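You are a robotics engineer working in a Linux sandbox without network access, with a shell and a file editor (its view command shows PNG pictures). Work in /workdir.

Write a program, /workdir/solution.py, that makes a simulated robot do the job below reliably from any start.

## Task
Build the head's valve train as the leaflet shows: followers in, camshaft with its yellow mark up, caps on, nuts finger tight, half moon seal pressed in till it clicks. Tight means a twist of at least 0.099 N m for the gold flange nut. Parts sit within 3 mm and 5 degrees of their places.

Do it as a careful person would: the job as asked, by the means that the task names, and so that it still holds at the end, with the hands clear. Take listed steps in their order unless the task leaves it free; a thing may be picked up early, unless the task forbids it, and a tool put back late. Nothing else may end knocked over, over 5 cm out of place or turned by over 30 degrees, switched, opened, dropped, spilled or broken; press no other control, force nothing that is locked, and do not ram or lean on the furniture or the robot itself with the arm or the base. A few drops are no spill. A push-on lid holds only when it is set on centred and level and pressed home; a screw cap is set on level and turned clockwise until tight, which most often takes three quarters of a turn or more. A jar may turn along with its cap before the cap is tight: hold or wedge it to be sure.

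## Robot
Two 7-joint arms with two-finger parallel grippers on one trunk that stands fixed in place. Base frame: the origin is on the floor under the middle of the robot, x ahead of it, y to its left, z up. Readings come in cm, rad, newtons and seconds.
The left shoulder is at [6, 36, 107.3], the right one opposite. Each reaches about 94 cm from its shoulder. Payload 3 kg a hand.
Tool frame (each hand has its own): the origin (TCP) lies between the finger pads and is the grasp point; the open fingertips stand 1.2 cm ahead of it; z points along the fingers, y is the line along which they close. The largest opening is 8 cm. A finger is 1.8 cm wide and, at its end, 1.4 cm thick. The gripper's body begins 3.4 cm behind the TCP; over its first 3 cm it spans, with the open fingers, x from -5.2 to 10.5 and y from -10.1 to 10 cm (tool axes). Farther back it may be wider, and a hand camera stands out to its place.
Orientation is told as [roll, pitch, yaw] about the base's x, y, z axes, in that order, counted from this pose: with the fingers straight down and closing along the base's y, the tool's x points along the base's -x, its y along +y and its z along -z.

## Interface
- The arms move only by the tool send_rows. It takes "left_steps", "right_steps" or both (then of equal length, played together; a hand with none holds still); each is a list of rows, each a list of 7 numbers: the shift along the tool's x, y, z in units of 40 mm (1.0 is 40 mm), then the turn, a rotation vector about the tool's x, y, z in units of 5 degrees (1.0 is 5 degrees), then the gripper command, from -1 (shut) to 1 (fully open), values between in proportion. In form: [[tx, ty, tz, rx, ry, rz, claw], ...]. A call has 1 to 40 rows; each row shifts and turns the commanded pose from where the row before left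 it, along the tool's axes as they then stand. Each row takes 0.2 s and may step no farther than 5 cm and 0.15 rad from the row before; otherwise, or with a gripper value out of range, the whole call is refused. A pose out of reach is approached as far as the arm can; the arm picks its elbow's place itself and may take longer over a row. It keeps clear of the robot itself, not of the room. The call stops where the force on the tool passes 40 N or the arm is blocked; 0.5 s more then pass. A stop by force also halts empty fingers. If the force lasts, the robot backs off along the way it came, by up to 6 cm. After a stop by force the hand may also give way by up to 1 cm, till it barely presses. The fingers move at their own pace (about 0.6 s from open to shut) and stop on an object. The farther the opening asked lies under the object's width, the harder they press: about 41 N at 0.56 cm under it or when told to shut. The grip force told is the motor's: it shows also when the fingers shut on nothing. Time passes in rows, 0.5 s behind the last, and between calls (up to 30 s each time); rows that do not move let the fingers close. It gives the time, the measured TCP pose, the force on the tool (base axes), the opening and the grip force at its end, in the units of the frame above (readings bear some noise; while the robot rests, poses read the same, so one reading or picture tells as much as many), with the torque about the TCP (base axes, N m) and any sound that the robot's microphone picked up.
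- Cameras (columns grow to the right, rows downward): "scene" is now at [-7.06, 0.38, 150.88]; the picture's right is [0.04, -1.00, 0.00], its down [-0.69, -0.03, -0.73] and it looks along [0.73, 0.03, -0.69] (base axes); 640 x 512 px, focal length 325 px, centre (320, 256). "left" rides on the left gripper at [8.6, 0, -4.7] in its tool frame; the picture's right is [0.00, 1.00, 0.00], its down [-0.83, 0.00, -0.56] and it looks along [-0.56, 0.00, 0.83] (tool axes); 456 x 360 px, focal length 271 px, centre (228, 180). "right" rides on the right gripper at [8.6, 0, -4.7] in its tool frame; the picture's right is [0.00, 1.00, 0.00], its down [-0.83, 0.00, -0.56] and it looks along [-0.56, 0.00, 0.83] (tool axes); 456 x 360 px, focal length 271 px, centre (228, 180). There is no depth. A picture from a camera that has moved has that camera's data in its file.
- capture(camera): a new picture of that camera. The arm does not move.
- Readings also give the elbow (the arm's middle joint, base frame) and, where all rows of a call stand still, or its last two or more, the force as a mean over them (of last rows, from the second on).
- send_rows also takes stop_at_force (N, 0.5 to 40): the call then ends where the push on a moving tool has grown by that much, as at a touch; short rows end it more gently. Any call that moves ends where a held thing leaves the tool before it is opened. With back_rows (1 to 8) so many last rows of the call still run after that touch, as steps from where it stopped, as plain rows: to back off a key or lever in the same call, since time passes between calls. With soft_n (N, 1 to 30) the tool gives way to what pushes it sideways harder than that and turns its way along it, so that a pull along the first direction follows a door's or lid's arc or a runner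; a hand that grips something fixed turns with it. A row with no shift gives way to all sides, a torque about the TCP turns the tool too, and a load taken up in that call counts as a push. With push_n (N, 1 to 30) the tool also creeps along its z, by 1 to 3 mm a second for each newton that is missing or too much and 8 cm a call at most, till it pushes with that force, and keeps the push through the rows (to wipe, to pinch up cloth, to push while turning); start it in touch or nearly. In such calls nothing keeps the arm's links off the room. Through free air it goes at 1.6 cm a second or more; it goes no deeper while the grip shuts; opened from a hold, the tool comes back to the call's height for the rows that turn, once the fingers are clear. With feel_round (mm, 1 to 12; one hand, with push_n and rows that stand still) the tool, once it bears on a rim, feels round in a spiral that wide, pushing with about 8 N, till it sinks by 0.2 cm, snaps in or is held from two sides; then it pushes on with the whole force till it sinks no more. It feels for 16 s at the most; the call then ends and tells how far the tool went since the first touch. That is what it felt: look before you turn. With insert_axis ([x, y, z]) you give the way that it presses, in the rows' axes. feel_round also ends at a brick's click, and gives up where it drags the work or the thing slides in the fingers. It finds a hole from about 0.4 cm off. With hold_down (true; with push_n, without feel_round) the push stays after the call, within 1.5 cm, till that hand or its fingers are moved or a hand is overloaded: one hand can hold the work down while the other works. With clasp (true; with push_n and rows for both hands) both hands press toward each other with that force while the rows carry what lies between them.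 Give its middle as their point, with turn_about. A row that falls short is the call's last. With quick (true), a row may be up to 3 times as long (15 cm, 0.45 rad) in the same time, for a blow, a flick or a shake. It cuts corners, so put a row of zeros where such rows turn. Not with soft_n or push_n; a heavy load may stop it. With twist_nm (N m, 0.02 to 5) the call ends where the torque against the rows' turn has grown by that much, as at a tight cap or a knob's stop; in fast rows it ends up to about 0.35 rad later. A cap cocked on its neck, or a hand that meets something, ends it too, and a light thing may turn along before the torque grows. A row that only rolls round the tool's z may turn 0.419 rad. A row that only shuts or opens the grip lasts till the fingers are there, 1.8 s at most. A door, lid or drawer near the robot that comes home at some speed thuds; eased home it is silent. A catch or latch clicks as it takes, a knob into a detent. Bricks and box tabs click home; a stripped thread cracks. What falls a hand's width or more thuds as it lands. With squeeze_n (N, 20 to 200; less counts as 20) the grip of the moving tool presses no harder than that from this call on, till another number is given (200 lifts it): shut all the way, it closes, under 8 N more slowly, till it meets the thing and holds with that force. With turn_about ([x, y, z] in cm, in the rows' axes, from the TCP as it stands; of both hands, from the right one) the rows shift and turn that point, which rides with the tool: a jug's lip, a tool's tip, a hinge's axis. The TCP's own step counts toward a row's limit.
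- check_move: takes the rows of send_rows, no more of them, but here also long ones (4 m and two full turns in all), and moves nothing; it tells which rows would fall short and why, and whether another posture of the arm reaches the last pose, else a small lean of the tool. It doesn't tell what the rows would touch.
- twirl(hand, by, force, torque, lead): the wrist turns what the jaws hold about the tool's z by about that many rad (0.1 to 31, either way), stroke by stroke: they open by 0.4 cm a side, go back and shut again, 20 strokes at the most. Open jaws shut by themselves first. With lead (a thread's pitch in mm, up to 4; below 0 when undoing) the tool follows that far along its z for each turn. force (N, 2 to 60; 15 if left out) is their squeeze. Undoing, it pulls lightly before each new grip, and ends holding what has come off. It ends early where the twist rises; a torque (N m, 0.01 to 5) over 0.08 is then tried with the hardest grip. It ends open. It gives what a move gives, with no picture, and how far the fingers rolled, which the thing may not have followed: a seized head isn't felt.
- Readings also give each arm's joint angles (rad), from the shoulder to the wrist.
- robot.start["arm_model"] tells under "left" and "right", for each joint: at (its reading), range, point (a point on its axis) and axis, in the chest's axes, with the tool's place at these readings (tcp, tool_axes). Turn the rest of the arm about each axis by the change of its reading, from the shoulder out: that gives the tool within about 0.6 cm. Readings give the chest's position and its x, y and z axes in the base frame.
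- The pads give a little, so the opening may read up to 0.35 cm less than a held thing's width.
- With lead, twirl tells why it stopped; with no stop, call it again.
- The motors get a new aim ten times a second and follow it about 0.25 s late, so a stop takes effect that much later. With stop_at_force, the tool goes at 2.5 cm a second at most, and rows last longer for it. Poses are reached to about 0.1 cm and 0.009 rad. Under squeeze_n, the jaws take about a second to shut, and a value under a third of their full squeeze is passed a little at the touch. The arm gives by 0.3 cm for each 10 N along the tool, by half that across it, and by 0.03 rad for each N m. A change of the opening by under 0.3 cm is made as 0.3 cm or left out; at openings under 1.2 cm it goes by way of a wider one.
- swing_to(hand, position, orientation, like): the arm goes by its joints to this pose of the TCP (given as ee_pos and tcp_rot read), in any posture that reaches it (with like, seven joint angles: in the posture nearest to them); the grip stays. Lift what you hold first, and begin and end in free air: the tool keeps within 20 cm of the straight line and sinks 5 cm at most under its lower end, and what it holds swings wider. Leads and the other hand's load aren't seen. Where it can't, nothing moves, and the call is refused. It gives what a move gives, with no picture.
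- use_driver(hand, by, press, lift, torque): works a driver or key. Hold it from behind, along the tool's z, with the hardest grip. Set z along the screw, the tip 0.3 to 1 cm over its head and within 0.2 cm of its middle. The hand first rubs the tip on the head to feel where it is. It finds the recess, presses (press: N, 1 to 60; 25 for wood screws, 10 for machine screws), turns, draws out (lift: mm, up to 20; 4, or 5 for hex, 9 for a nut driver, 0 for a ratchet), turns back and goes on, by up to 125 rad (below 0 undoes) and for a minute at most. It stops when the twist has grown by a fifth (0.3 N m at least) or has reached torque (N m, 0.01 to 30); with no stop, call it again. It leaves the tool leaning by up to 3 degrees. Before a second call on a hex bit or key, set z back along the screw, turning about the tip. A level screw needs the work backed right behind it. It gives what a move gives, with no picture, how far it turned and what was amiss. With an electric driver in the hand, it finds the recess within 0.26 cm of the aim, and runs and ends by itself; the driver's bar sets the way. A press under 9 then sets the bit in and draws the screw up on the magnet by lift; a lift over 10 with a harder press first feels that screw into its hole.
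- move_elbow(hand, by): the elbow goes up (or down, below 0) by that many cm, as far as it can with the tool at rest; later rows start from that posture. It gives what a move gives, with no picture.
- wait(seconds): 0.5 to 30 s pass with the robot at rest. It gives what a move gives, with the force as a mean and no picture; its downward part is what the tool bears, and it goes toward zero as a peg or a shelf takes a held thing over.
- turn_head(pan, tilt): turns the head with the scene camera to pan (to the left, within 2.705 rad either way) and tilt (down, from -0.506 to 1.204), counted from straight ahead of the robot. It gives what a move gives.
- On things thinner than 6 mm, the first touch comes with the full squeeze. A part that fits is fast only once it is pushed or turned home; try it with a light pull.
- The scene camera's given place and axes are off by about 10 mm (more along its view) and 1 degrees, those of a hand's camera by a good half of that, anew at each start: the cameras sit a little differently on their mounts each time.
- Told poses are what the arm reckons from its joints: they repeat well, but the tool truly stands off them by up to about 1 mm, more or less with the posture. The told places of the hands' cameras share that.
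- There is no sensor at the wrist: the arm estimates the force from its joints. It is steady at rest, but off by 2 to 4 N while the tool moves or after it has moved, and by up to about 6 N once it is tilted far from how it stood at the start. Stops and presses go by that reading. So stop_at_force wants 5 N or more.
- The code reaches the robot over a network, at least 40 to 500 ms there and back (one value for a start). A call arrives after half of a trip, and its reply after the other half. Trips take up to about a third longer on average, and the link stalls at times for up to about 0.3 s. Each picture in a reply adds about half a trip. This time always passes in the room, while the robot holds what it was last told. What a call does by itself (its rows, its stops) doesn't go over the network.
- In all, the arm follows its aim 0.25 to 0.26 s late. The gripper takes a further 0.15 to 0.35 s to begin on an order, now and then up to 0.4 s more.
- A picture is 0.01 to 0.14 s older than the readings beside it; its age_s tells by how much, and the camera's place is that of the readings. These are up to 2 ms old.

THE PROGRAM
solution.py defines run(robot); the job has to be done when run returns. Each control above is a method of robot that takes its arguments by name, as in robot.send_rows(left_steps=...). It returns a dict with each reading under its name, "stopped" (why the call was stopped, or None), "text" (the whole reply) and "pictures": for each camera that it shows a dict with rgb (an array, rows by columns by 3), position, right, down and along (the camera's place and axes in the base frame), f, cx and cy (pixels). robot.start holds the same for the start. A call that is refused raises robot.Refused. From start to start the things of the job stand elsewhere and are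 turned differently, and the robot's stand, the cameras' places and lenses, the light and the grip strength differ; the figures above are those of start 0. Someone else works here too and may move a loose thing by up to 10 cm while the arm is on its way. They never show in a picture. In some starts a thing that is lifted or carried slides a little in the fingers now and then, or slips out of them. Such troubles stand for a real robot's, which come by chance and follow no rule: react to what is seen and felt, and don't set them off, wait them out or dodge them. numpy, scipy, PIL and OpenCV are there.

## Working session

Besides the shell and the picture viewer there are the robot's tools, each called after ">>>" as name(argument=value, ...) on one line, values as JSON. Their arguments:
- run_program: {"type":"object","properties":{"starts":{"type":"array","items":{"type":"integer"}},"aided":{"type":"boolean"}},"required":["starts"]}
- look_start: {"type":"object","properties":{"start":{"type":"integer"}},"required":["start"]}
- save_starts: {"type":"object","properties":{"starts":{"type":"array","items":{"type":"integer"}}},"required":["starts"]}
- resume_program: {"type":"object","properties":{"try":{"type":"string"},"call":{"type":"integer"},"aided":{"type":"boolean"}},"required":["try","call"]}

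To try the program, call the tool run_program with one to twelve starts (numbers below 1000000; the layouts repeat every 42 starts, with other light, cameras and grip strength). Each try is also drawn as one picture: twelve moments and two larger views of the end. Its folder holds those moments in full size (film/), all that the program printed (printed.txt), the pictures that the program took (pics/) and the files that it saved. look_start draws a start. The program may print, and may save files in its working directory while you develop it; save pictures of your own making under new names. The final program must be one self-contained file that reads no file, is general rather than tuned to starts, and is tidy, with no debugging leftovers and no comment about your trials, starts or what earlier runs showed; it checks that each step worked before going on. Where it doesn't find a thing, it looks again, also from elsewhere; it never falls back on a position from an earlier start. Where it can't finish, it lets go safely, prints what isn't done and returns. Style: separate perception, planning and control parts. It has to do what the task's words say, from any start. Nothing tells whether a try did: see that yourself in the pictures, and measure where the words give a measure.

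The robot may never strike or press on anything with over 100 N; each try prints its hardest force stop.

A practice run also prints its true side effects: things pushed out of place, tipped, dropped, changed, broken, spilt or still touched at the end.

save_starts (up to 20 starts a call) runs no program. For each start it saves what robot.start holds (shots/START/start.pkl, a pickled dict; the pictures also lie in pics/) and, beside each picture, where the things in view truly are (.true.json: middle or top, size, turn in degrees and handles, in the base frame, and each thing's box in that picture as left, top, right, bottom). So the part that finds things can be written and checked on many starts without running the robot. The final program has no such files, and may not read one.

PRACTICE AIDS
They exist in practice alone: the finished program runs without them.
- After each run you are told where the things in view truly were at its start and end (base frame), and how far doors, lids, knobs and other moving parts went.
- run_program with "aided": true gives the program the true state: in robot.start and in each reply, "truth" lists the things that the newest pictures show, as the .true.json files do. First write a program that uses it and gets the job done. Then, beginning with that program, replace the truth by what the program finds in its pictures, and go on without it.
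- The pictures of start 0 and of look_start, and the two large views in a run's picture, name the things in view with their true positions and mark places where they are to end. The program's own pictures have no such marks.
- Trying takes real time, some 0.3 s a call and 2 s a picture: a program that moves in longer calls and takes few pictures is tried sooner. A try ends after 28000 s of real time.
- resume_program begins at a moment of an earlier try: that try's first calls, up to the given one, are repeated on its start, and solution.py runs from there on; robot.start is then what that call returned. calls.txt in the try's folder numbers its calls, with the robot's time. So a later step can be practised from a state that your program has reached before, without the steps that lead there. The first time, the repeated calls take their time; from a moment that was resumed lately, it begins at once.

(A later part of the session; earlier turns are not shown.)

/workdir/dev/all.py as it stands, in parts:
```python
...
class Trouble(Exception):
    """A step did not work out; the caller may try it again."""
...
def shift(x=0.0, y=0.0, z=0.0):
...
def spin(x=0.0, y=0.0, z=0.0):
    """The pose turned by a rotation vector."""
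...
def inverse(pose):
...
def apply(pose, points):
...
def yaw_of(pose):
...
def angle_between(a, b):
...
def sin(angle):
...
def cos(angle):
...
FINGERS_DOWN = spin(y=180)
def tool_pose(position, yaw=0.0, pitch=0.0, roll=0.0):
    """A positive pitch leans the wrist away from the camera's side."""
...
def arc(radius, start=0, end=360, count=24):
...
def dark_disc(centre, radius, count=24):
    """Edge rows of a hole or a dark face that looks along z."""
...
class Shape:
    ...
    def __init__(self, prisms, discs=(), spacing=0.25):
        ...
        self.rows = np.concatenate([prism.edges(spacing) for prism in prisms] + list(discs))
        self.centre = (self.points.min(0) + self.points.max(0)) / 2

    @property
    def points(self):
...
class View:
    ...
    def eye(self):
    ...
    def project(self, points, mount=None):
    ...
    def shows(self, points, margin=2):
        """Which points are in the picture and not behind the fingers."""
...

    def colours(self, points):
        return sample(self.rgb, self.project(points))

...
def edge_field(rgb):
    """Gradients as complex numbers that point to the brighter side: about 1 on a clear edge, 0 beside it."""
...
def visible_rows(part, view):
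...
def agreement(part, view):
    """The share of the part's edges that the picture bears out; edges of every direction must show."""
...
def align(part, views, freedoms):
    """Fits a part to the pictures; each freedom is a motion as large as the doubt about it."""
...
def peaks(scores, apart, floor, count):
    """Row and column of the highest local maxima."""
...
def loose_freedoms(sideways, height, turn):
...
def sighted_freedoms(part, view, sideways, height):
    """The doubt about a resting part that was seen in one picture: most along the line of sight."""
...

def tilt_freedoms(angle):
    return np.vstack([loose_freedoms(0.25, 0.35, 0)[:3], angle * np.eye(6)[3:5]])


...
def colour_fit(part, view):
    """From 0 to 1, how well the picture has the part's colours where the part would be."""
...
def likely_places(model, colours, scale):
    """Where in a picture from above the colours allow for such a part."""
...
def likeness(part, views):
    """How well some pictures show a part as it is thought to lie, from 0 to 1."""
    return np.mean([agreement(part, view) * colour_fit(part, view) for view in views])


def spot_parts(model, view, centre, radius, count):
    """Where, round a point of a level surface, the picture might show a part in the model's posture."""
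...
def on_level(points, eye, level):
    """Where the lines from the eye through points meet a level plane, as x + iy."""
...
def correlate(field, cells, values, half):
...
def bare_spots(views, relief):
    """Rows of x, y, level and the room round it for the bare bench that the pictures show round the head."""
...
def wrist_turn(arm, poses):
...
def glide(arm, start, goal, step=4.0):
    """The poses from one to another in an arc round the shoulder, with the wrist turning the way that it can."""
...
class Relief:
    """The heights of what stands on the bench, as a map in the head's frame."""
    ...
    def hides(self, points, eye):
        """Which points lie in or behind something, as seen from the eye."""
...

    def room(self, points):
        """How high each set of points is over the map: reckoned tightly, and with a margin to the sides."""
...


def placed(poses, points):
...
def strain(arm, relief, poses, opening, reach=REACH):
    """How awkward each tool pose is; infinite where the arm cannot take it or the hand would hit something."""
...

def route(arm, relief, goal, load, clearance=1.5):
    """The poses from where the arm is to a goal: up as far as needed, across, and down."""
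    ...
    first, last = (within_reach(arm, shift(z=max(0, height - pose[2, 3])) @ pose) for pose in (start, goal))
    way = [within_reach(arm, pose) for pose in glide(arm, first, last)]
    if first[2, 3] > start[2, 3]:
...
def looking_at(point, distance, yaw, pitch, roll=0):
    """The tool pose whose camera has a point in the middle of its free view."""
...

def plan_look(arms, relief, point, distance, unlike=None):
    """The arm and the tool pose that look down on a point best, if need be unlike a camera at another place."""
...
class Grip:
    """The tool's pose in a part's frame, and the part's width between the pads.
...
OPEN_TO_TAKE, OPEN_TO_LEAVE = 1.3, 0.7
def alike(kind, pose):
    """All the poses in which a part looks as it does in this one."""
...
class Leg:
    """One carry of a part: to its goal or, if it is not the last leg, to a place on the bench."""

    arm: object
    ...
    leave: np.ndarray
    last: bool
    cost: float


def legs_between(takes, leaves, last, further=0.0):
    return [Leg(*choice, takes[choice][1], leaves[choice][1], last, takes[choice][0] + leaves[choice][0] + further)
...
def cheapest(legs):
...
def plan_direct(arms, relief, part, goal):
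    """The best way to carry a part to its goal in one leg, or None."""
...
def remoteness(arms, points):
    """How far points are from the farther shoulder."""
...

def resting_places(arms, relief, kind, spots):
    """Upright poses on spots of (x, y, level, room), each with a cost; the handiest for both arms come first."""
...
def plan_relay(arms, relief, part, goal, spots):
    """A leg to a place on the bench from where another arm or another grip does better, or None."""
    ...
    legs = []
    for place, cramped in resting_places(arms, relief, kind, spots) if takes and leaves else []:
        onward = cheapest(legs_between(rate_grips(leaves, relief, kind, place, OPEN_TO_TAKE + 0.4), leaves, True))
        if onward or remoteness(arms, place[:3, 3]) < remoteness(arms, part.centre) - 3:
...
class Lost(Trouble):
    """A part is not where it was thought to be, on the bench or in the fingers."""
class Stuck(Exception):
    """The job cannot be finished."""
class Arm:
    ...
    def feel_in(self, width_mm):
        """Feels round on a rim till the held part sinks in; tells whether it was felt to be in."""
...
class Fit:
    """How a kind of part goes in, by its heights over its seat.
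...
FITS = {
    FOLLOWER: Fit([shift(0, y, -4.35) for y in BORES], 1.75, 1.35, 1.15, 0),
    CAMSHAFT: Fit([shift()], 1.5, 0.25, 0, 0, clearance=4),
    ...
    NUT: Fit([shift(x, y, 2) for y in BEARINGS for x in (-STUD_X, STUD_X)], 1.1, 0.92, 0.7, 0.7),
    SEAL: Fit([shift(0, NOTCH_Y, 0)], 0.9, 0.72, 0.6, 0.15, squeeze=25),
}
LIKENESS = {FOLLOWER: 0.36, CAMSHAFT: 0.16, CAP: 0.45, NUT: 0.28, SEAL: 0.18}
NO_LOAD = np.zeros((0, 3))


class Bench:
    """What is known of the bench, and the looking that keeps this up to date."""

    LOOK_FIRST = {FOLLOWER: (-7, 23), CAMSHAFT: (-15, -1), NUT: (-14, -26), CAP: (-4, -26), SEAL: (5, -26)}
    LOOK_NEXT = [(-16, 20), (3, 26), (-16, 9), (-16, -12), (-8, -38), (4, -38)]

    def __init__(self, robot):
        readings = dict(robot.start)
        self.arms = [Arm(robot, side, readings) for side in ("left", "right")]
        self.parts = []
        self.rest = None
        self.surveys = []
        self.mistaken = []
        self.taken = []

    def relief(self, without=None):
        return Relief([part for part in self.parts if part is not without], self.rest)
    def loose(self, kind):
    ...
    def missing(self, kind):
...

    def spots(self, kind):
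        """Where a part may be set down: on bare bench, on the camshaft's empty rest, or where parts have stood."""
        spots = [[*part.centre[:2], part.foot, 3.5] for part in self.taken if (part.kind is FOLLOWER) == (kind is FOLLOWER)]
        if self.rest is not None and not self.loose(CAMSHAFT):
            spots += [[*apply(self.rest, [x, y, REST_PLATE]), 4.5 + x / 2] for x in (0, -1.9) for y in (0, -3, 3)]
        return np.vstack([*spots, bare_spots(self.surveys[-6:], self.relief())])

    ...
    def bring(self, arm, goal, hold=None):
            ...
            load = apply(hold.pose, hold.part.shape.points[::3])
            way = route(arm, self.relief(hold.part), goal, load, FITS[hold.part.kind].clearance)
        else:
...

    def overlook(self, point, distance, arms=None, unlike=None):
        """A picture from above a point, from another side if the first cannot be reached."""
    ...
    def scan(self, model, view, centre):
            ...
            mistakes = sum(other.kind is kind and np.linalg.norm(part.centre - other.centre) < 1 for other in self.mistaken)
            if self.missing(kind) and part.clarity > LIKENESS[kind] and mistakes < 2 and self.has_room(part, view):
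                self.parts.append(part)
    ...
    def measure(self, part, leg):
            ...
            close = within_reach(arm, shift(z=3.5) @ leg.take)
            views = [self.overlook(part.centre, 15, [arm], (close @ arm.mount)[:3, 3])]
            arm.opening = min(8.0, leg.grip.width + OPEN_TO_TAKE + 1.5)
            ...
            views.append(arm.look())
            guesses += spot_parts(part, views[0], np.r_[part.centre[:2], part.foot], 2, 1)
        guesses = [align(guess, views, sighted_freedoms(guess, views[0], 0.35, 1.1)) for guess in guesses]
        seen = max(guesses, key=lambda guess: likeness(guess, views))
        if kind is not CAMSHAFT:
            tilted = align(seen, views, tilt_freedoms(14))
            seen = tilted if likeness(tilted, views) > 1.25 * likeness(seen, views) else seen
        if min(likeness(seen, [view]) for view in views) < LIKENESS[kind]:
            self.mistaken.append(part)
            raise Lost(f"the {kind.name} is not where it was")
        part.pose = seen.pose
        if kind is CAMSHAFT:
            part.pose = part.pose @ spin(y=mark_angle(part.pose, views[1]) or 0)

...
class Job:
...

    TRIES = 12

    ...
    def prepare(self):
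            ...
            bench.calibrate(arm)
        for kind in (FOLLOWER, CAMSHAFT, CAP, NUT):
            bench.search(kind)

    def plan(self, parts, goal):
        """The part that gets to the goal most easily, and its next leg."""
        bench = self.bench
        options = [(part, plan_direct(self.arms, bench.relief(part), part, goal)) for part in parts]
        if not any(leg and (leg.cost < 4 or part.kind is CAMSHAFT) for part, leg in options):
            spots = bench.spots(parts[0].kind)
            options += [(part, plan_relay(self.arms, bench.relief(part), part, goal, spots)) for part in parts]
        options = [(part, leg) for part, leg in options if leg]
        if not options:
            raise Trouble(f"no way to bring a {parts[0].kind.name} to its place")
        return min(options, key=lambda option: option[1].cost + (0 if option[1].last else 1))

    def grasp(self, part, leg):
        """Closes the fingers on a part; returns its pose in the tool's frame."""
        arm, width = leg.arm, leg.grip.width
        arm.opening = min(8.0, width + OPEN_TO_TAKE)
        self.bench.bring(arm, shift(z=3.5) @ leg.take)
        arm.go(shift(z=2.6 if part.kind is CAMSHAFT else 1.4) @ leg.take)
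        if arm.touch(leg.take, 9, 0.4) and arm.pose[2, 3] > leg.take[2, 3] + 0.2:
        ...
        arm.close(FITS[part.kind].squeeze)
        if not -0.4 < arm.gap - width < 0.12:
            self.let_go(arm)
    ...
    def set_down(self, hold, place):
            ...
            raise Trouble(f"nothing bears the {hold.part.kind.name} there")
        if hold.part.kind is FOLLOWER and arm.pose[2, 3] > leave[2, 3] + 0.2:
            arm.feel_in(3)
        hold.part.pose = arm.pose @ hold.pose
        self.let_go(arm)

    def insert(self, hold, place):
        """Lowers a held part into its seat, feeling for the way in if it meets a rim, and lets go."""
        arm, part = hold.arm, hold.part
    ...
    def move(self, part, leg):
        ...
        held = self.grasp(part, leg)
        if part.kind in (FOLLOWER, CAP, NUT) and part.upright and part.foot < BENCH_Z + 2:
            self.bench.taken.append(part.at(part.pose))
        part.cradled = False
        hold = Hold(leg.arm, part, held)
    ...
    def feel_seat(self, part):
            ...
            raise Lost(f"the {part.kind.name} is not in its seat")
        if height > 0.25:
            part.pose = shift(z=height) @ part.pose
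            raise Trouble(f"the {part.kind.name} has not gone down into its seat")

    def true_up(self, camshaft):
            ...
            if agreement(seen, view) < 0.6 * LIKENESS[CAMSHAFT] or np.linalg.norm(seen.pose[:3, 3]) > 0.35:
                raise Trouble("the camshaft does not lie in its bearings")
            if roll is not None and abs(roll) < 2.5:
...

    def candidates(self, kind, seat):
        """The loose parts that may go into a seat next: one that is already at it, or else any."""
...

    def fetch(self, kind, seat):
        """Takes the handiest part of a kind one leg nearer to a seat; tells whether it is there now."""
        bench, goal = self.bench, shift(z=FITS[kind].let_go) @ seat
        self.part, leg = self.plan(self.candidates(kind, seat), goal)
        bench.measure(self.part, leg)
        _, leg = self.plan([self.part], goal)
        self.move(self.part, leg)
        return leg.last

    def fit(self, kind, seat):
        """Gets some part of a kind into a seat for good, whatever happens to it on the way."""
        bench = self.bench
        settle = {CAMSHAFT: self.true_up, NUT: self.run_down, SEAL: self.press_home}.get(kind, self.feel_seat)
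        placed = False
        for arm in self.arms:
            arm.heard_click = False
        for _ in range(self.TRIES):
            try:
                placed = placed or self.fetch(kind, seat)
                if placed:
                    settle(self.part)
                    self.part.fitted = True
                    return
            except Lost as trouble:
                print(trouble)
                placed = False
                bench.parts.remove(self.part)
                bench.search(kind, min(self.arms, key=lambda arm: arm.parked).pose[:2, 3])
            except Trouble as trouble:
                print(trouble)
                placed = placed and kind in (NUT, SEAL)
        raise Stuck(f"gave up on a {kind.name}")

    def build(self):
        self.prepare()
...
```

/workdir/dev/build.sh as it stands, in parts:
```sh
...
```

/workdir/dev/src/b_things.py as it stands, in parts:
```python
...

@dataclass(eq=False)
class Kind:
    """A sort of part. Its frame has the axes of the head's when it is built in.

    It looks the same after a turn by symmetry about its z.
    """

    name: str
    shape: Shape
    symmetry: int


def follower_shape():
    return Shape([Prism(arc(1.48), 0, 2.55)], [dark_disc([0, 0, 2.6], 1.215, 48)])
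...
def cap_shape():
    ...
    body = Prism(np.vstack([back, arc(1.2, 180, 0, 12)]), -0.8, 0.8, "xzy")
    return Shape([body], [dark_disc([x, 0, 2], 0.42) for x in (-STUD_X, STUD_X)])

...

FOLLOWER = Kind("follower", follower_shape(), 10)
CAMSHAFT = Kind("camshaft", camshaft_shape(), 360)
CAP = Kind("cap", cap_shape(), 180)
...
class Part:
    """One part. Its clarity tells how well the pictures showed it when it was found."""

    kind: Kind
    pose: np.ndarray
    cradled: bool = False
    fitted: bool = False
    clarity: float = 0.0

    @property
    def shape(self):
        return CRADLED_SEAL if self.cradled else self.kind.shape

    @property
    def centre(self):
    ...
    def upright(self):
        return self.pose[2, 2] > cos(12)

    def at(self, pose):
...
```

View /workdir/view/a.png

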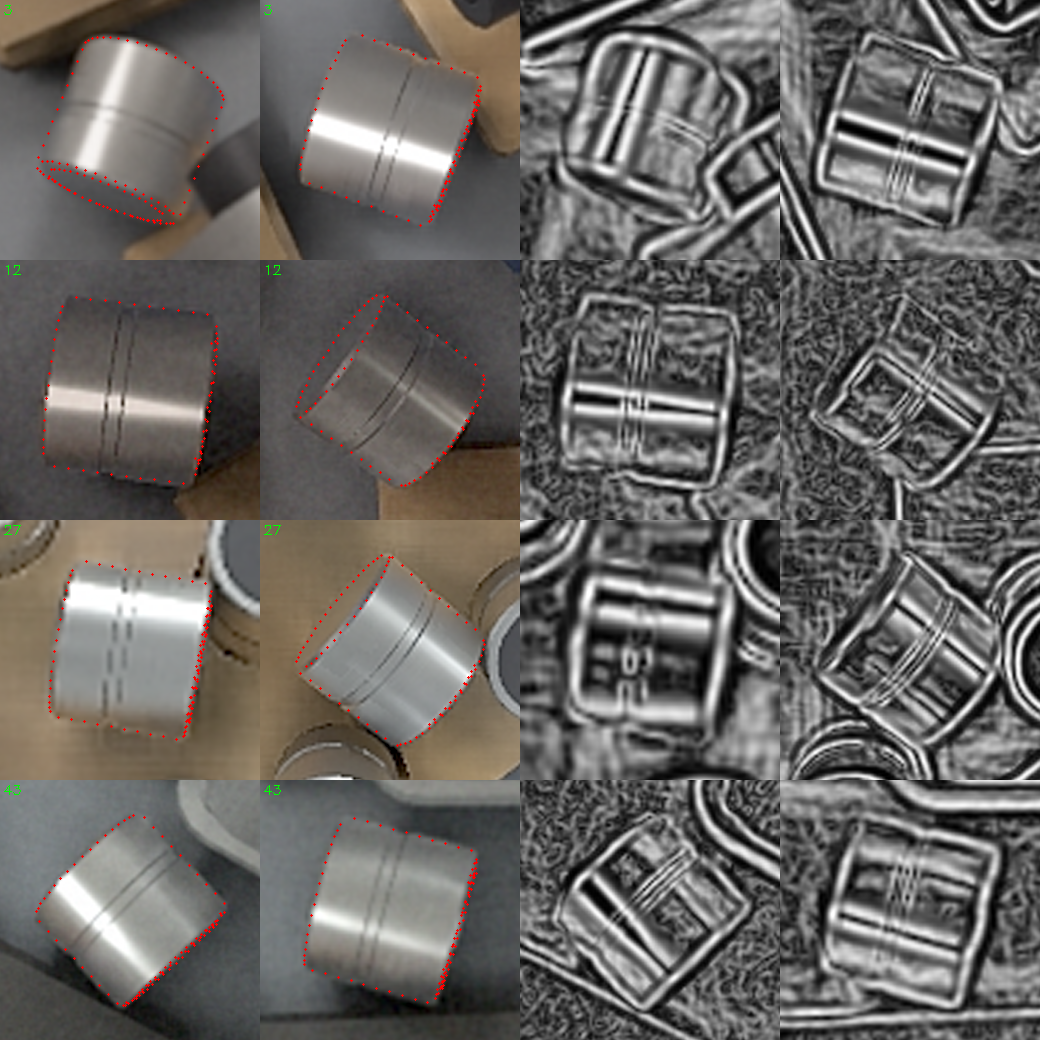

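```bash
cd /workdir; cat > /tmp/e.py <<'E'
exec(open('/workdir/dev/ed.py').read())
# ---------- geometry / things
sub('a_','''        self.centre = (self.points.min(0) + self.points.max(0)) / 2
''','''        self.centre = (self.points.min(0) + self.points.max(0)) / 2
        self.radius = np.linalg.norm(self.points - self.centre, axis=1).max()
''')
redef('b_','Kind','''
@dataclass(eq=False)
class Kind:
    """A sort of part. Its frame has the axes of the head's when it is built in.

    It looks the same after a turn by symmetry about its z. Fallen, it lies with one of the tilts about its x.
    """

    name: str
    shape: Shape
    symmetry: int
    tilts: tuple = (0, 90, 180)
''')
sub('b_','Kind("follower", follower_shape(), 10)','Kind("follower", follower_shape(), 10, (0, 25, 48, 70, 90, 110, 132, 155, 180))')
sub('b_','Kind("camshaft", camshaft_shape(), 360)','Kind("camshaft", camshaft_shape(), 360, (0,))')
sub('b_','[dark_disc([x, 0, 2], 0.42) for x in (-STUD_X, STUD_X)]','[dark_disc([x, 0, z], 0.42) for x in (-STUD_X, STUD_X) for z in (0, 2)]')
sub('b_','''    """One part. Its clarity tells how well the pictures showed it when it was found."""

    kind: Kind
    pose: np.ndarray
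    cradled: bool = False
    fitted: bool = False
    clarity: float = 0.0
''','''    """One part. It has a seat once it is in one, and is fitted when that has been checked."""

    kind: Kind
    pose: np.ndarray
    cradled: bool = False
    seat: np.ndarray = None
    fitted: bool = False
''')
sub('b_','''        return self.pose[2, 2] > cos(12)
''','''        return self.kind is CAMSHAFT or self.pose[2, 2] > cos(12)

    @property
    def in_head(self):
        return np.all(np.abs(self.centre[:2]) < [7, 16]) and self.centre[2] > FLOOR_Z - 2
''')
# ---------- perception
sub('c_','''    def colours(self, points):
''','''    def sights(self, pixels):
        """The directions in which pixels look."""
        local = np.concatenate([(pixels - self.middle) / self.focal, np.ones_like(pixels[..., :1])], -1)
        return local @ (self.tool @ self.mount)[:3, :3].T / np.linalg.norm(local, axis=-1, keepdims=True)

    def colours(self, points):
''')
redef('d_','spot_parts','''
def match_maps(model, yaws, view, centre, radius, scale):
    """For each yaw, how well a picture bears out a part that rests at each point round a centre."""
    part, size = model.resting(*centre), model.shape.radius
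    level = np.percentile(apply(part.pose, visible_rows(part, view)[:, 0])[:, 2], 70)
    colours, _, shown = view.plan(np.r_[centre[:2], level], radius + size, scale)
    field = edge_field(colours) * shown
    half = int(size * scale * 1.3) + 3
    scores = np.zeros((len(yaws), *field.shape), np.float32)
    for score, yaw in zip(scores, yaws):
        part = model.resting(*centre, yaw)
        rows = visible_rows(part, view)
        spots, ahead, darker = (
            on_level(apply(part.pose, rows[:, 0] + 0.01 * step), view.eye, level) - (centre[0] + 1j * centre[1])
            for step in (0, rows[:, 1], rows[:, 3]))
        normals = 1j * (ahead - spots) / np.abs(ahead - spots)
        bright = -normals * np.sign(((darker - spots) * normals.conj()).real) * rows[:, 3].any(1)
        cells = np.clip(np.round(np.c_[spots.imag, spots.real] * scale).astype(int) + half, 0, 2 * half)
        weights = 1 / np.sum((normals[:, None] * normals.conj()).real ** 8, 1)
        score += correlate(field ** 2, cells, weights * normals ** 2, half) + correlate(field, cells, weights * bright, half)
        score /= weights @ (1 + np.abs(bright))
    scores *= likely_places(model, colours, scale)
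    return scores


def spot_parts(model, views, centre, radius, count, rises=(0,)):
    """Where, round a point of a level surface or at some rises over it, pictures show a part in the model's posture."""
    scale = 4 if model.kind is CAMSHAFT else 9
    span = model.kind.symmetry if abs(model.pose[2, 2]) > 0.99 else 360
    yaws = np.arange(0, span, min(15, np.degrees(2.2 / scale / model.shape.radius)))
    scores = 0
    for view in views:
        maps = match_maps(model, yaws, view, centre, radius, scale)
        sight = model.resting(*centre).centre - view.eye
        scores += np.array([np.roll(maps, np.round(rise * scale * sight[:2] / sight[2]).astype(int), (2, 1)) for rise in rises])
    steps = (np.arange(scores.shape[2]) - scores.shape[2] // 2) / scale
    best = scores.max((0, 1)) * (np.hypot(*np.meshgrid(steps, steps)) < radius) / len(views)
    found = []
    for row, column in peaks(best, scale, 0.05, count):
        rise, yaw = np.unravel_index(scores[:, :, row, column].argmax(), scores.shape[:2])
        found.append(model.resting(*centre + [steps[column], steps[row], rises[rise]], yaws[yaw]))
    return found


def clearest(parts, views):
    return sorted(parts, key=lambda part: -likeness(part, views))


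def sight_parts(kind, view, level, count):
    """The upright parts that one picture seems to show on a level surface, the clearest first."""
    sight = view.sights(view.middle - [0, view.focal * sin(8)])
    centre = view.eye + sight * (level - view.eye[2]) / sight[2]
    models = [Part(kind, np.eye(4), cradled) for cradled in {False, kind is SEAL}]
    found = [part for model in models for part in spot_parts(model, [view], centre, 18, count)]
    return clearest([align(part, [view], sighted_freedoms(part, view, 0.3, 0.7)) for part in found], [view])


def identify(kind, views, point):
    """The part, in whatever posture, that best explains some pictures of a place from all round; or None."""
    models = [Part(kind, spin(x=tilt)) for tilt in kind.tilts] + [Part(kind, np.eye(4), True)] * (kind is SEAL)
    found = [part for model in models for part in spot_parts(
        model, views, point - [0, 0, model.centre[2] - model.foot], 2.2, 1, np.arange(-2.4, 2.5, 0.15))]
    found = [align(part, views, loose_freedoms(0.2, 0.3, 0.2 * leeway(part))) for part in found]
    found += [align(part, views, tilt_freedoms(part)) for part in clearest(found, views)[:4]]
    return clearest(found, views)[0] if found else None


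def changes(before, after, known, size):
    """Pixels round which a picture differs from an earlier one from nearly the same pose, the plainest first.

    Where known parts are or were, a change counts for less. The size is that of the change sought, in pixels.
    """
    pixels = np.stack(np.meshgrid(*map(np.arange, after.rgb.shape[1::-1])), -1).astype(float)
    points = after.eye + 22 * after.sights(pixels)
    old, new = (np.log(cv2.GaussianBlur(rgb, (0, 0), 1.2) + 15) for rgb in (before.colours(points), after.rgb))
    new -= cv2.GaussianBlur(np.clip(new - old, -0.3, 0.3), (0, 0), 40)
    patch = np.ones((4, 4), np.uint8)
    excess = np.maximum(new - cv2.dilate(old, patch), cv2.erode(old, patch) - new).max(2)
    weights = (before.shows(points) & after.shows(points)).astype(np.float32)
    expected = np.zeros_like(weights)
    for part in known:
        for prism in part.shape.prisms:
            corners = np.clip(after.project(apply(part.pose, prism.corners)), -2000, 2000)
            cv2.fillConvexPoly(expected, cv2.convexHull(corners.astype(np.int32)), 1)
    weights *= 1 - 0.8 * cv2.dilate(expected, np.ones((9, 9), np.uint8))
    scores = cv2.GaussianBlur(weights * np.clip(excess / 0.12 - 0.3, 0, 1), (0, 0), size / 2)
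    return peaks(scores, round(size), 0.14, 3)[:, ::-1].astype(float)
''')
redef('d_','tilt_freedoms','''
def leeway(part):
    """The angle through which a part is tried out: the longer it is, the less."""
    return min(16, 70 / part.shape.radius)


def tilt_freedoms(part):
    return np.diag([0.25, 0.25, 0.35, leeway(part), leeway(part), leeway(part) / 3])
''')
sub('d_','''    return np.mean([agreement(part, view) * colour_fit(part, view) for view in views])''','''    return np.mean([agreement(part, view) * colour_fit(part, view) for view in views])''')
# ---------- planning
sub('e_','''    def room(self, points):''','''    def hit(self, eye, sight, height):
        """Where a line of sight first comes within a height of the map."""
        points = eye + np.arange(5, 60, 0.1)[:, None] * sight
        columns, rows = self.cells(points).T
        return points[np.argmax(points[:, 2] < self.lean[rows, columns] + height)]

    def room(self, points):''')
sub('e_','def route(arm, relief, goal, load, clearance=1.5):','def route(arm, relief, goal, load, clearance=1.5, pace=4.0):')
sub('e_','for pose in glide(arm, first, last)]','for pose in glide(arm, first, last, pace)]')
redef('e_','plan_look','''
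def plan_look(arms, relief, point, distance, unlike=()):
    """The arm and the tool pose that look down on a point best, and unlike cameras at some other places."""
    choices = np.array(list(itertools.product((distance, distance + 4, distance + 9), range(0, 360, 30), (42, 32, 20, 5))))
    poses = np.array([looking_at(point, *choice) for choice in choices])
    eyes = (poses @ CAMERA_MOUNT)[:, :3, 3]
    flaws = 0.25 * (choices[:, 0] - distance) + 0.1 * (42 - choices[:, 2])
    flaws += [5 * relief.hides(point + [0, 0, 1], eye) for eye in eyes]
    for other in unlike:
        flaws += [0.15 * max(0, 40 + 5 * len(unlike) - angle_between(eye - point, other - point)) for eye in eyes]
    costs = np.array([strain(arm, relief, shift(z=-2) @ poses, 8) + flaws + 0.7 * arm.parked
                      + np.abs(wrist_turn(arm, poses) - wrist_turn(arm, arm.aim)) / 200 for arm in arms])
    if not np.isfinite(costs.min()):
        raise Trouble("no camera gets over that place")
    side, best = np.unravel_index(costs.argmin(), costs.shape)
    return arms[side], poses[best]
''')
redef('e_','resting_places','''
def resting_spots(arms, relief, part, spots):
    """Of spots of (x, y, level, room), those that take a part, each with a cost; the handiest come first.

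    A good spot is roomy, near the part, and well away from the bench's front edge.
    """
    size = np.linalg.norm((part.kind.shape.points - part.kind.shape.centre)[:, :2], axis=1).max()
    spots = spots[spots[:, 3] > size + 0.5]
    spots = spots[relief.room(spots[:, None, :3] + np.c_[arc(size), np.full(24, 0.1)])[1] > 0]
    costs = (np.maximum(2 + size - spots[:, 3], 0) + 0.25 * np.maximum(-15 - spots[:, 0], 0)
             + 0.04 * np.linalg.norm(spots[:, :2] - part.centre[:2], axis=1))
    chosen = []
    for k in np.argsort(costs + 0.25 * np.maximum(remoteness(arms, spots) - 76, 0)):
        if len(chosen) < 60 and all(np.linalg.norm(spots[k, :2] - other[:2]) > 1.8 for other, _ in chosen):
            chosen.append((spots[k, :3], costs[k]))
    return chosen
''')
sub('e_','''    for place, cramped in resting_places(arms, relief, kind, spots) if takes and leaves else []:
        onward''','''    spots = resting_spots(arms, relief, part, spots) if takes and leaves else []
    for (spot, cramped), yaw in itertools.product(spots, range(0, kind.symmetry, 30)):
        place = Part(kind, np.eye(4)).resting(*spot, yaw).pose
        onward''')
sub('e_','''@dataclass
class Strokes:''','''# Where a part can be pinched however it lies: a point between the pads, their line and the width, in its frame.
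PINCHES = {
    FOLLOWER: [((0, 0, z), (0, 1, 0), 3.0) for z in (0.6, 1.28, 1.95)] + [((0, 0, 1.28), (0, 0, 1), 2.6)],
    CAMSHAFT: [((0, y, 0), (1, 0, 0), 2.2) for y in (-4.75, 0)],
    CAP: [((0, 0, 1), (1, 0, 0), 6.7)] + [((x, 0, 1.3), (0, 1, 0), 1.6) for x in (-2.2, 0, 2.2)],
    NUT: [((0, 0, 0.55), (0, 1, 0), 1.4), ((0, 0, 0.55), (1, 0, 0), 1.5), ((0, 0, 0.55), (0, 0, 1), 1.1)],
    SEAL: [((0, 0, -0.3), (1, 0, 0), 3.35), ((0, 0, -0.7), (0, 1, 0), 1.3)],
}
PINCH_PITCHES = np.arange(-25, 51, 5)


def pinches(arm, relief, part):
    """The cost, the tool's pose and the width for each way in which an arm can pinch a part as it lies."""
    leans = list(itertools.product(PINCH_PITCHES, (0, 0.45, 0.9)))
    tools = np.array([spin(y=pitch) @ FINGERS_DOWN @ shift(z=-back) for pitch, back in leans])
    flaws = np.array([(pitch / 45) ** 2 + 2 * back ** 2 for pitch, back in leans])
    floor = part.foot + 0.12
    for (point, line, width), pose, sense in itertools.product(PINCHES[part.kind], alike(part.kind, part.pose), (1, -1)):
        x, y, z = sense * pose[:3, :3] @ line
        roll = np.degrees(np.arcsin(np.clip(z, -1, 1)))
        if abs(roll) < 22:
            poses = shift(*apply(pose, point)) @ spin(z=np.degrees(np.arctan2(-x, y))) @ spin(x=roll) @ tools
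            costs = strain(arm, relief, poses, min(8, width + OPEN_TO_TAKE)) + flaws + abs(roll) / 6
            clear = placed(poses, np.vstack([finger_points(width + OPEN_TO_TAKE), HAND_BODY - [0, 0, -0.4]]))[..., 2].min(1) > floor
            yield from ((cost, tool, width) for cost, tool in zip(costs[clear], poses[clear]) if np.isfinite(cost))


def plan_rescue(arms, relief, part, spots):
    """A leg that takes a fallen or hemmed-in part to a free spot and leaves it as upright as the hand can, or None."""
    leaving = np.array([tool_pose((0, 0, 0), 0, pitch) for pitch in PINCH_PITCHES])
    options = []
    for arm in arms:
        for cost, take, width in pinches(arm, relief, part):
            grip = Grip(inverse(part.pose) @ take, width, cost, False)
            tilts = np.degrees(np.arccos(np.clip(leaving[:, 2, :3] @ grip.pose[2, :3], -1, 1)))
            costs = cost + tilts / 8 + (PINCH_PITCHES / 45) ** 2 + 2 * (PINCH_PITCHES < -20)
            options += [(costs[k], arm, grip, leaving[k]) for k in np.argsort(costs)[:3]]
    spots = resting_spots(arms, relief, part, spots)[:25]
    legs = []
    for cost, arm, grip, lean in sorted(options, key=lambda option: option[0])[:120] if spots else []:
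        held = part.at(lean @ inverse(grip.pose))
        sink = min(held.foot, apply(lean, finger_points(grip.width))[:, 2].min())
        lean = shift(*-held.centre[:2], -sink) @ lean
        leaves = np.array([shift(*spot) @ spin(z=yaw) @ lean for spot, _ in spots for yaw in range(0, 360, 30)])
        costs = cost + strain(arm, relief, leaves, grip.width + OPEN_TO_LEAVE) + np.repeat([each for _, each in spots], 12)
        if np.isfinite(costs.min()):
            legs.append(Leg(arm, grip, part.pose @ grip.pose, leaves[costs.argmin()], False, costs.min(), True))
        if len(legs) >= 12:
            break
    return cheapest(legs)


@dataclass
class Strokes:''')
sub('e_','''    """One carry of a part: to its goal or, if it is not the last leg, to a place on the bench."""
''','''    """One carry of a part: to its goal or, if it is not the last leg, to a place on the bench, where it may topple."""
''')
sub('e_','''    last: bool
    cost: float

''','''    last: bool
    cost: float
    topples: bool = False

''')
# ---------- job
sub('g_','''    SEAL: Fit([shift(0, NOTCH_Y, 0)], 0.9, 0.72, 0.6, 0.15, squeeze=25),
}
''','''    SEAL: Fit([shift(0, NOTCH_Y, 0)], 0.9, 0.72, 0.6, 0.15, squeeze=25),
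}
''')
sub('g_','''NO_LOAD = np.zeros((0, 3))

''','''NO_LOAD = np.zeros((0, 3))


def seat_of(part):
    """The seat in which a part stands, or None."""
    fit, symmetry = FITS[part.kind], part.kind.symmetry
    square = part.kind in (FOLLOWER, NUT) or abs((yaw_of(part.pose) + 8) % symmetry - 8) < 8
    for seat in fit.seats if square and part.upright else []:
        x, y, z = (part.pose - seat)[:3, 3]
        if np.hypot(x, y) < 0.35 and -0.5 < z < fit.inside:
            return seat
    return None

''')
sub('g_','''        self.surveys = []
        self.mistaken = []
        self.taken = []
''','''        self.surveys = []
        self.mistaken = []
        self.taken = []
''')
sub('g_','''        spots = [[*part.centre[:2], part.foot, 3.5] for part in self.taken if (part.kind is FOLLOWER) == (kind is FOLLOWER)]
''','''        alike_kinds = (FOLLOWER,) if kind is FOLLOWER else (CAP, NUT)
        spots = [[*part.centre[:2], part.foot, 3.5] for part in self.taken
                 if part.kind in alike_kinds and part.upright and part.foot < BENCH_Z + 2 and not rough]
''')
sub('g_','''    def spots(self, kind):
        """Where a part may be set down: on bare bench, on the camshaft's empty rest, or where parts have stood."""
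''','''    def spots(self, kind, rough=False):
        """Where a part may be set down: on bare bench or, if it is set down neatly, also where parts have stood."""
''')
sub('g_','''        if self.rest is not None and not self.loose(CAMSHAFT):''','''        if self.rest is not None and not self.loose(CAMSHAFT) and not rough:''')
sub('g_','bare_spots(self.surveys[-6:], self.relief())','bare_spots([view for _, view in self.surveys], self.relief())')
sub('g_','FITS[hold.part.kind].clearance)','FITS[hold.part.kind].clearance, 2.6)')
redef('g_','overlook','''
    def overlook(self, point, distance, arms=None, unlike=()):
        """A picture from above a point, from another side if the first cannot be reached."""
        for _ in range(3):
            arm, pose = plan_look(arms or self.arms, self.relief(), point, distance, unlike)
            arm.opening = 8.0
            with suppress(Trouble):
                self.bring(arm, pose)
                return arm.look()
        raise Trouble("no camera gets over that place")
''',4)
redef('g_','survey','''
    def survey(self, point, distance=27):
        """Looks down on a patch of the bench, and keeps the picture to compare later ones with."""
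        view = self.overlook(np.array(point, float), distance)
        self.surveys.append((self.working_arm, view))
        return view
''',4)
sub('g_','''    def relief(self, without=None):''','''    @property
    def working_arm(self):
        return min(self.arms, key=lambda arm: arm.parked)

    def relief(self, without=None):''')
redef('g_','scan','''
    def newcomers(self, kind, view, level, least):
        """The upright parts that a picture shows on a level, where no part is known to be."""
        found = []
        for part in sight_parts(kind, view, level, 3 if kind is CAMSHAFT else 6 + 2 * len(FITS[kind].seats)):
            relief = Relief(self.parts + found, None if kind is CAMSHAFT else self.rest)
            inner = apply(part.pose, part.shape.centre + 0.7 * (part.shape.points[::5] - part.shape.centre))
            if likeness(part, [view]) < least or len(found) == self.missing(kind):
                break
            if relief.hides(inner, view.eye).mean() < 0.15 and relief.room(part.centre[None])[0] < 4.5 and not self.doubted(part):
                found.append(part)
        return found

    def doubted(self, part):
        return sum(other.kind is part.kind and np.linalg.norm(part.centre - other.centre) < 1 for other in self.mistaken) > 1
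''',4)
redef('g_','has_room','',4)
redef('g_','search','''
    def search(self, kind):
        """Surveys the bench, from a likely place outward, till every part of a kind is accounted for."""
        level = BENCH_Z + (1.1 if kind is CAMSHAFT else 0.6)
        places = [*self.LOOK_FIRST.values(), *self.LOOK_NEXT]
        for place in sorted(places, key=lambda place: np.hypot(*np.subtract(place, self.LOOK_FIRST[kind]))):
            if self.missing(kind):
                with suppress(Trouble):
                    self.parts += self.newcomers(kind, self.survey([*place, level]), level, LIKENESS[kind])
        if self.rest is None and self.loose(CAMSHAFT):
            self.rest = self.loose(CAMSHAFT)[0].pose

    def suspects(self, kind, near):
        """Places where a lost part may lie: the surveys are made again, the nearest first, and compared."""
        for arm, before in sorted(self.surveys, key=lambda survey: np.linalg.norm((survey[1].eye - near)[:2])):
            arm.opening = 8.0
            try:
                self.bring(arm, before.tool)
            except Trouble:
                continue
            view, relief = arm.look(), self.relief()
            levels = [BENCH_Z + 0.6] + [FLOOR_Z] * (kind is not FOLLOWER)
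            points = [part.centre for level in levels for part in self.newcomers(kind, view, level, 0.85 * LIKENESS[kind])]
            size = 0.8 * min(kind.shape.radius, 2.5)
            pixels = changes(before, view, self.parts + self.taken, size * view.focal / 22)
            yield from points + [relief.hit(view.eye, sight, size + 0.3) for sight in view.sights(pixels)]

    def inspect(self, kind, point):
        """Looks at a place from all round; returns how clearly a part of a kind shows there, and the part."""
        views = []
        for _ in range(5):
            with suppress(Trouble):
                views.append(self.overlook(point, 25 if kind is CAMSHAFT else 15, unlike=[view.eye for view in views]))
        part = identify(kind, views, point) if len(views) > 1 else None
        if part is None or self.doubted(part):
            return 0, None
        relief = Relief(self.parts, None if kind is CAMSHAFT else self.rest)
        heights = relief.room(apply(part.pose, part.shape.points)[:, None])[0]
        part.seat = seat_of(part)
        free = not any(other.kind is kind and np.linalg.norm(other.centre - part.centre) < 1.2 for other in self.parts)
        lies = part.seat is not None or (np.percentile(heights, 70) > 0.3 and heights.min() < 3)
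        return likeness(part, views) / LIKENESS[kind] * (free and lies), part

    def recover(self, kind, near, first=()):
        """Finds a part that has dropped, toppled or been moved, looking at some places first."""
        best, inspected = (0, None), []
        for point in itertools.chain(first, self.suspects(kind, near)):
            if all(np.linalg.norm((point - other)[:2]) > 1.5 for other in inspected):
                inspected.append(point)
                best = max(best, self.inspect(kind, point), key=lambda found: found[0])
            if best[0] > 0.8:
                break
        if best[0] > 0.5:
            self.parts.append(best[1])
''',4)
sub('g_','''[arm], (close @ arm.mount)[:3, 3])]''','''[arm], [(close @ arm.mount)[:3, 3]])]''')
sub('g_','spot_parts(part, views[0], np.r_[part.centre[:2], part.foot], 2, 1)','spot_parts(part, views[:1], np.r_[part.centre[:2], part.foot], 2, 1)')
sub('g_','''        seen = max(guesses, key=lambda guess: likeness(guess, views))
        if kind is not CAMSHAFT:
            tilted = align(seen, views, tilt_freedoms(14))
''','''        seen = clearest(guesses, views)[0]
        if kind is not CAMSHAFT:
            tilted = align(seen, views, tilt_freedoms(seen))
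''')
sub('g_','''        if min(likeness(seen, [view]) for view in views) < LIKENESS[kind]:
            self.mistaken.append(part)
            raise''','''        if min(likeness(seen, [view]) for view in views) < LIKENESS[kind]:
            raise''')
sub('g_','''            part.pose = part.pose @ spin(y=mark_angle(part.pose, views[1]) or 0)''','''            part.pose = part.pose @ spin(y=np.clip(mark_angle(part.pose, views[1]) or 0, -25, 25))''')
sub('g_','''        for kind in (FOLLOWER, CAMSHAFT, CAP, NUT):
            bench.search(kind)
''','''        for kind in (FOLLOWER, CAMSHAFT, NUT, CAP):
            bench.search(kind)
        for point, distance in (((0, -7, FLOOR_Z), 22), ((0, 7, FLOOR_Z), 22), ((-17, 17, BENCH_Z), 27)):
            with suppress(Trouble):
                bench.survey(point, distance)
''')
redef('g_','plan','''
    def plan(self, parts, goal):
        """The part that gets to the goal most easily, and its next leg."""
        bench, kind = self.bench, parts[0].kind
        upright = [part for part in parts if part.upright]
        options = [(part, plan_direct(self.arms, bench.relief(part), part, goal)) for part in upright]
        if upright and not any(leg and (leg.cost < 4 or kind is CAMSHAFT) for _, leg in options):
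            spots = bench.spots(kind)
            options += [(part, plan_relay(self.arms, bench.relief(part), part, goal, spots)) for part in upright]
        if not any(leg for _, leg in options):
            spots = bench.spots(kind, rough=True)
            options = [(part, plan_rescue(self.arms, bench.relief(part), part, spots)) for part in parts]
        options = [(part, leg) for part, leg in options if leg]
        if not options:
            self.part = parts[0]
            raise Lost(f"no way to bring the {kind.name} to its place")
        return min(options, key=lambda option: option[1].cost + (0 if option[1].last else 1))
''',4)
sub('g_','''        if not -0.4 < arm.gap - width < 0.12:''','''        if not -0.4 < arm.gap - width < (0.12 if leg.grip.square else 0.3):''')
sub('g_','''        if hold.part.kind is FOLLOWER and arm.pose[2, 3] > leave[2, 3] + 0.2:
            arm.feel_in(3)
        hold.part.pose = arm.pose @ hold.pose
''','''        hold.part.pose = arm.pose @ hold.pose
        if hold.part.kind is FOLLOWER and hold.part.upright and arm.pose[2, 3] > leave[2, 3] + 0.2:
            arm.feel_in(3)
            hold.part.pose = arm.pose @ hold.pose
''')
sub('g_','''        if part.kind in (FOLLOWER, CAP, NUT) and part.upright and part.foot < BENCH_Z + 2:
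            self.bench.taken.append(part.at(part.pose))
''','''        self.bench.taken.append(part.at(part.pose))
''')
sub('g_','''        if height > 0.25:
            part.pose = shift(z=height) @ part.pose
''','''        if height > 0.25:
            part.pose, part.seat = shift(z=height) @ part.pose, None
''')
sub('g_','''                raise Trouble("the camshaft does not lie in its bearings")''','''                raise Lost("the camshaft does not lie in its bearings")''')
redef('g_','candidates','''
    def candidates(self, kind):
        """The loose parts that may be taken next: first any that has fallen over or lies in the head."""
        bench = self.bench
        for look in (lambda: bench.search(kind), lambda: bench.recover(kind, np.zeros(3)), None):
            parts = [part for part in bench.loose(kind) if part.seat is None]
            if parts:
                return [part for part in parts if part.in_head or not part.upright] or parts
            if look:
                bench.mistaken.clear()
                look()
        raise Stuck(f"no {kind.name} is to be seen")
''',4)
redef('g_','fetch','''
    def fetch(self, kind, seat):
        """Takes the handiest part of a kind one leg nearer to a seat."""
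        bench, goal = self.bench, shift(z=FITS[kind].let_go) @ seat
        self.part, leg = self.plan(self.candidates(kind), goal)
        if not leg.topples:
            bench.measure(self.part, leg)
            _, leg = self.plan([self.part], goal)
        self.move(self.part, leg)
        if leg.last:
            self.part.seat = seat
        elif leg.topples:
            bench.parts.remove(self.part)
            bench.recover(kind, self.part.centre, [self.part.centre])
''',4)
redef('g_','fit','''
    def fit(self, kind, seat):
        """Gets some part of a kind into a seat for good, whatever happens to it on the way."""
        bench = self.bench
        settle = {CAMSHAFT: self.true_up, NUT: self.run_down, SEAL: self.press_home}.get(kind, self.feel_seat)
        for arm in self.arms:
            arm.heard_click = False
        for _ in range(self.TRIES):
            try:
                self.part = next((part for part in bench.parts if part.seat is seat), None)
                if self.part is None:
                    self.fetch(kind, seat)
                else:
                    settle(self.part)
                    self.part.fitted = True
                    return
            except Lost as trouble:
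                print(trouble)
                bench.parts.remove(self.part)
                bench.mistaken.append(self.part)
                bench.recover(kind, bench.working_arm.pose[:3, 3])
            except Trouble as trouble:
                print(trouble)
        raise Stuck(f"gave up on a {kind.name}")
''',4)
sub('g_','TRIES = 12','TRIES = 16')
E
python /tmp/e.py && dev/build.sh; grep -n "clarity" dev/src/* dev/debug.py
```

```text
2073 solution.py
```

```bash
cd /workdir; ls; ls dev dev/src; wc -l dev/src/*.py; cat dev/build.sh
```

```text
dev
pics
runs
shots
solution.py
start0
summ.py
view
dev:
Q.pkl
all.py
ba0.py
base.py
base2.py
build.sh
debug.py
drops.py
e1.py
e10.py
e11.py
e12.py
e13.py
e14.py
e2.py
e3.py
e4.py
e5.py
e6.py
e7.py
e8.py
e9.py
ed.py
lib.py
meas.py
mont.py
pairs.py
plan_test.py
resume.py
sheet.py
show.py
slides.py
src
src_028
src_029
tools.py
x_data.py
x_drop.py
x_prep.py
x_skip.py
x_wrist.py

dev/src:
a_geometry.py
b_things.py
c_perception.py
d_finding.py
e_planning.py
f_control.py
g_job.py
  155 dev/src/a_geometry.py
  154 dev/src/b_things.py
  121 dev/src/c_perception.py
  305 dev/src/d_finding.py
  454 dev/src/e_planning.py
  149 dev/src/f_control.py
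  592 dev/src/g_job.py
 1930 total
#!/bin/bash
# usage: build.sh [final | extra.py ...]
cd /workdir
if [ "$1" = final ]; then cat dev/src/*.py > solution.py; else cat dev/src/*.py dev/debug.py "$@" > solution.py; fi
python -c "import ast;ast.parse(open('/workdir/solution.py').read())" && wc -l solution.py
```

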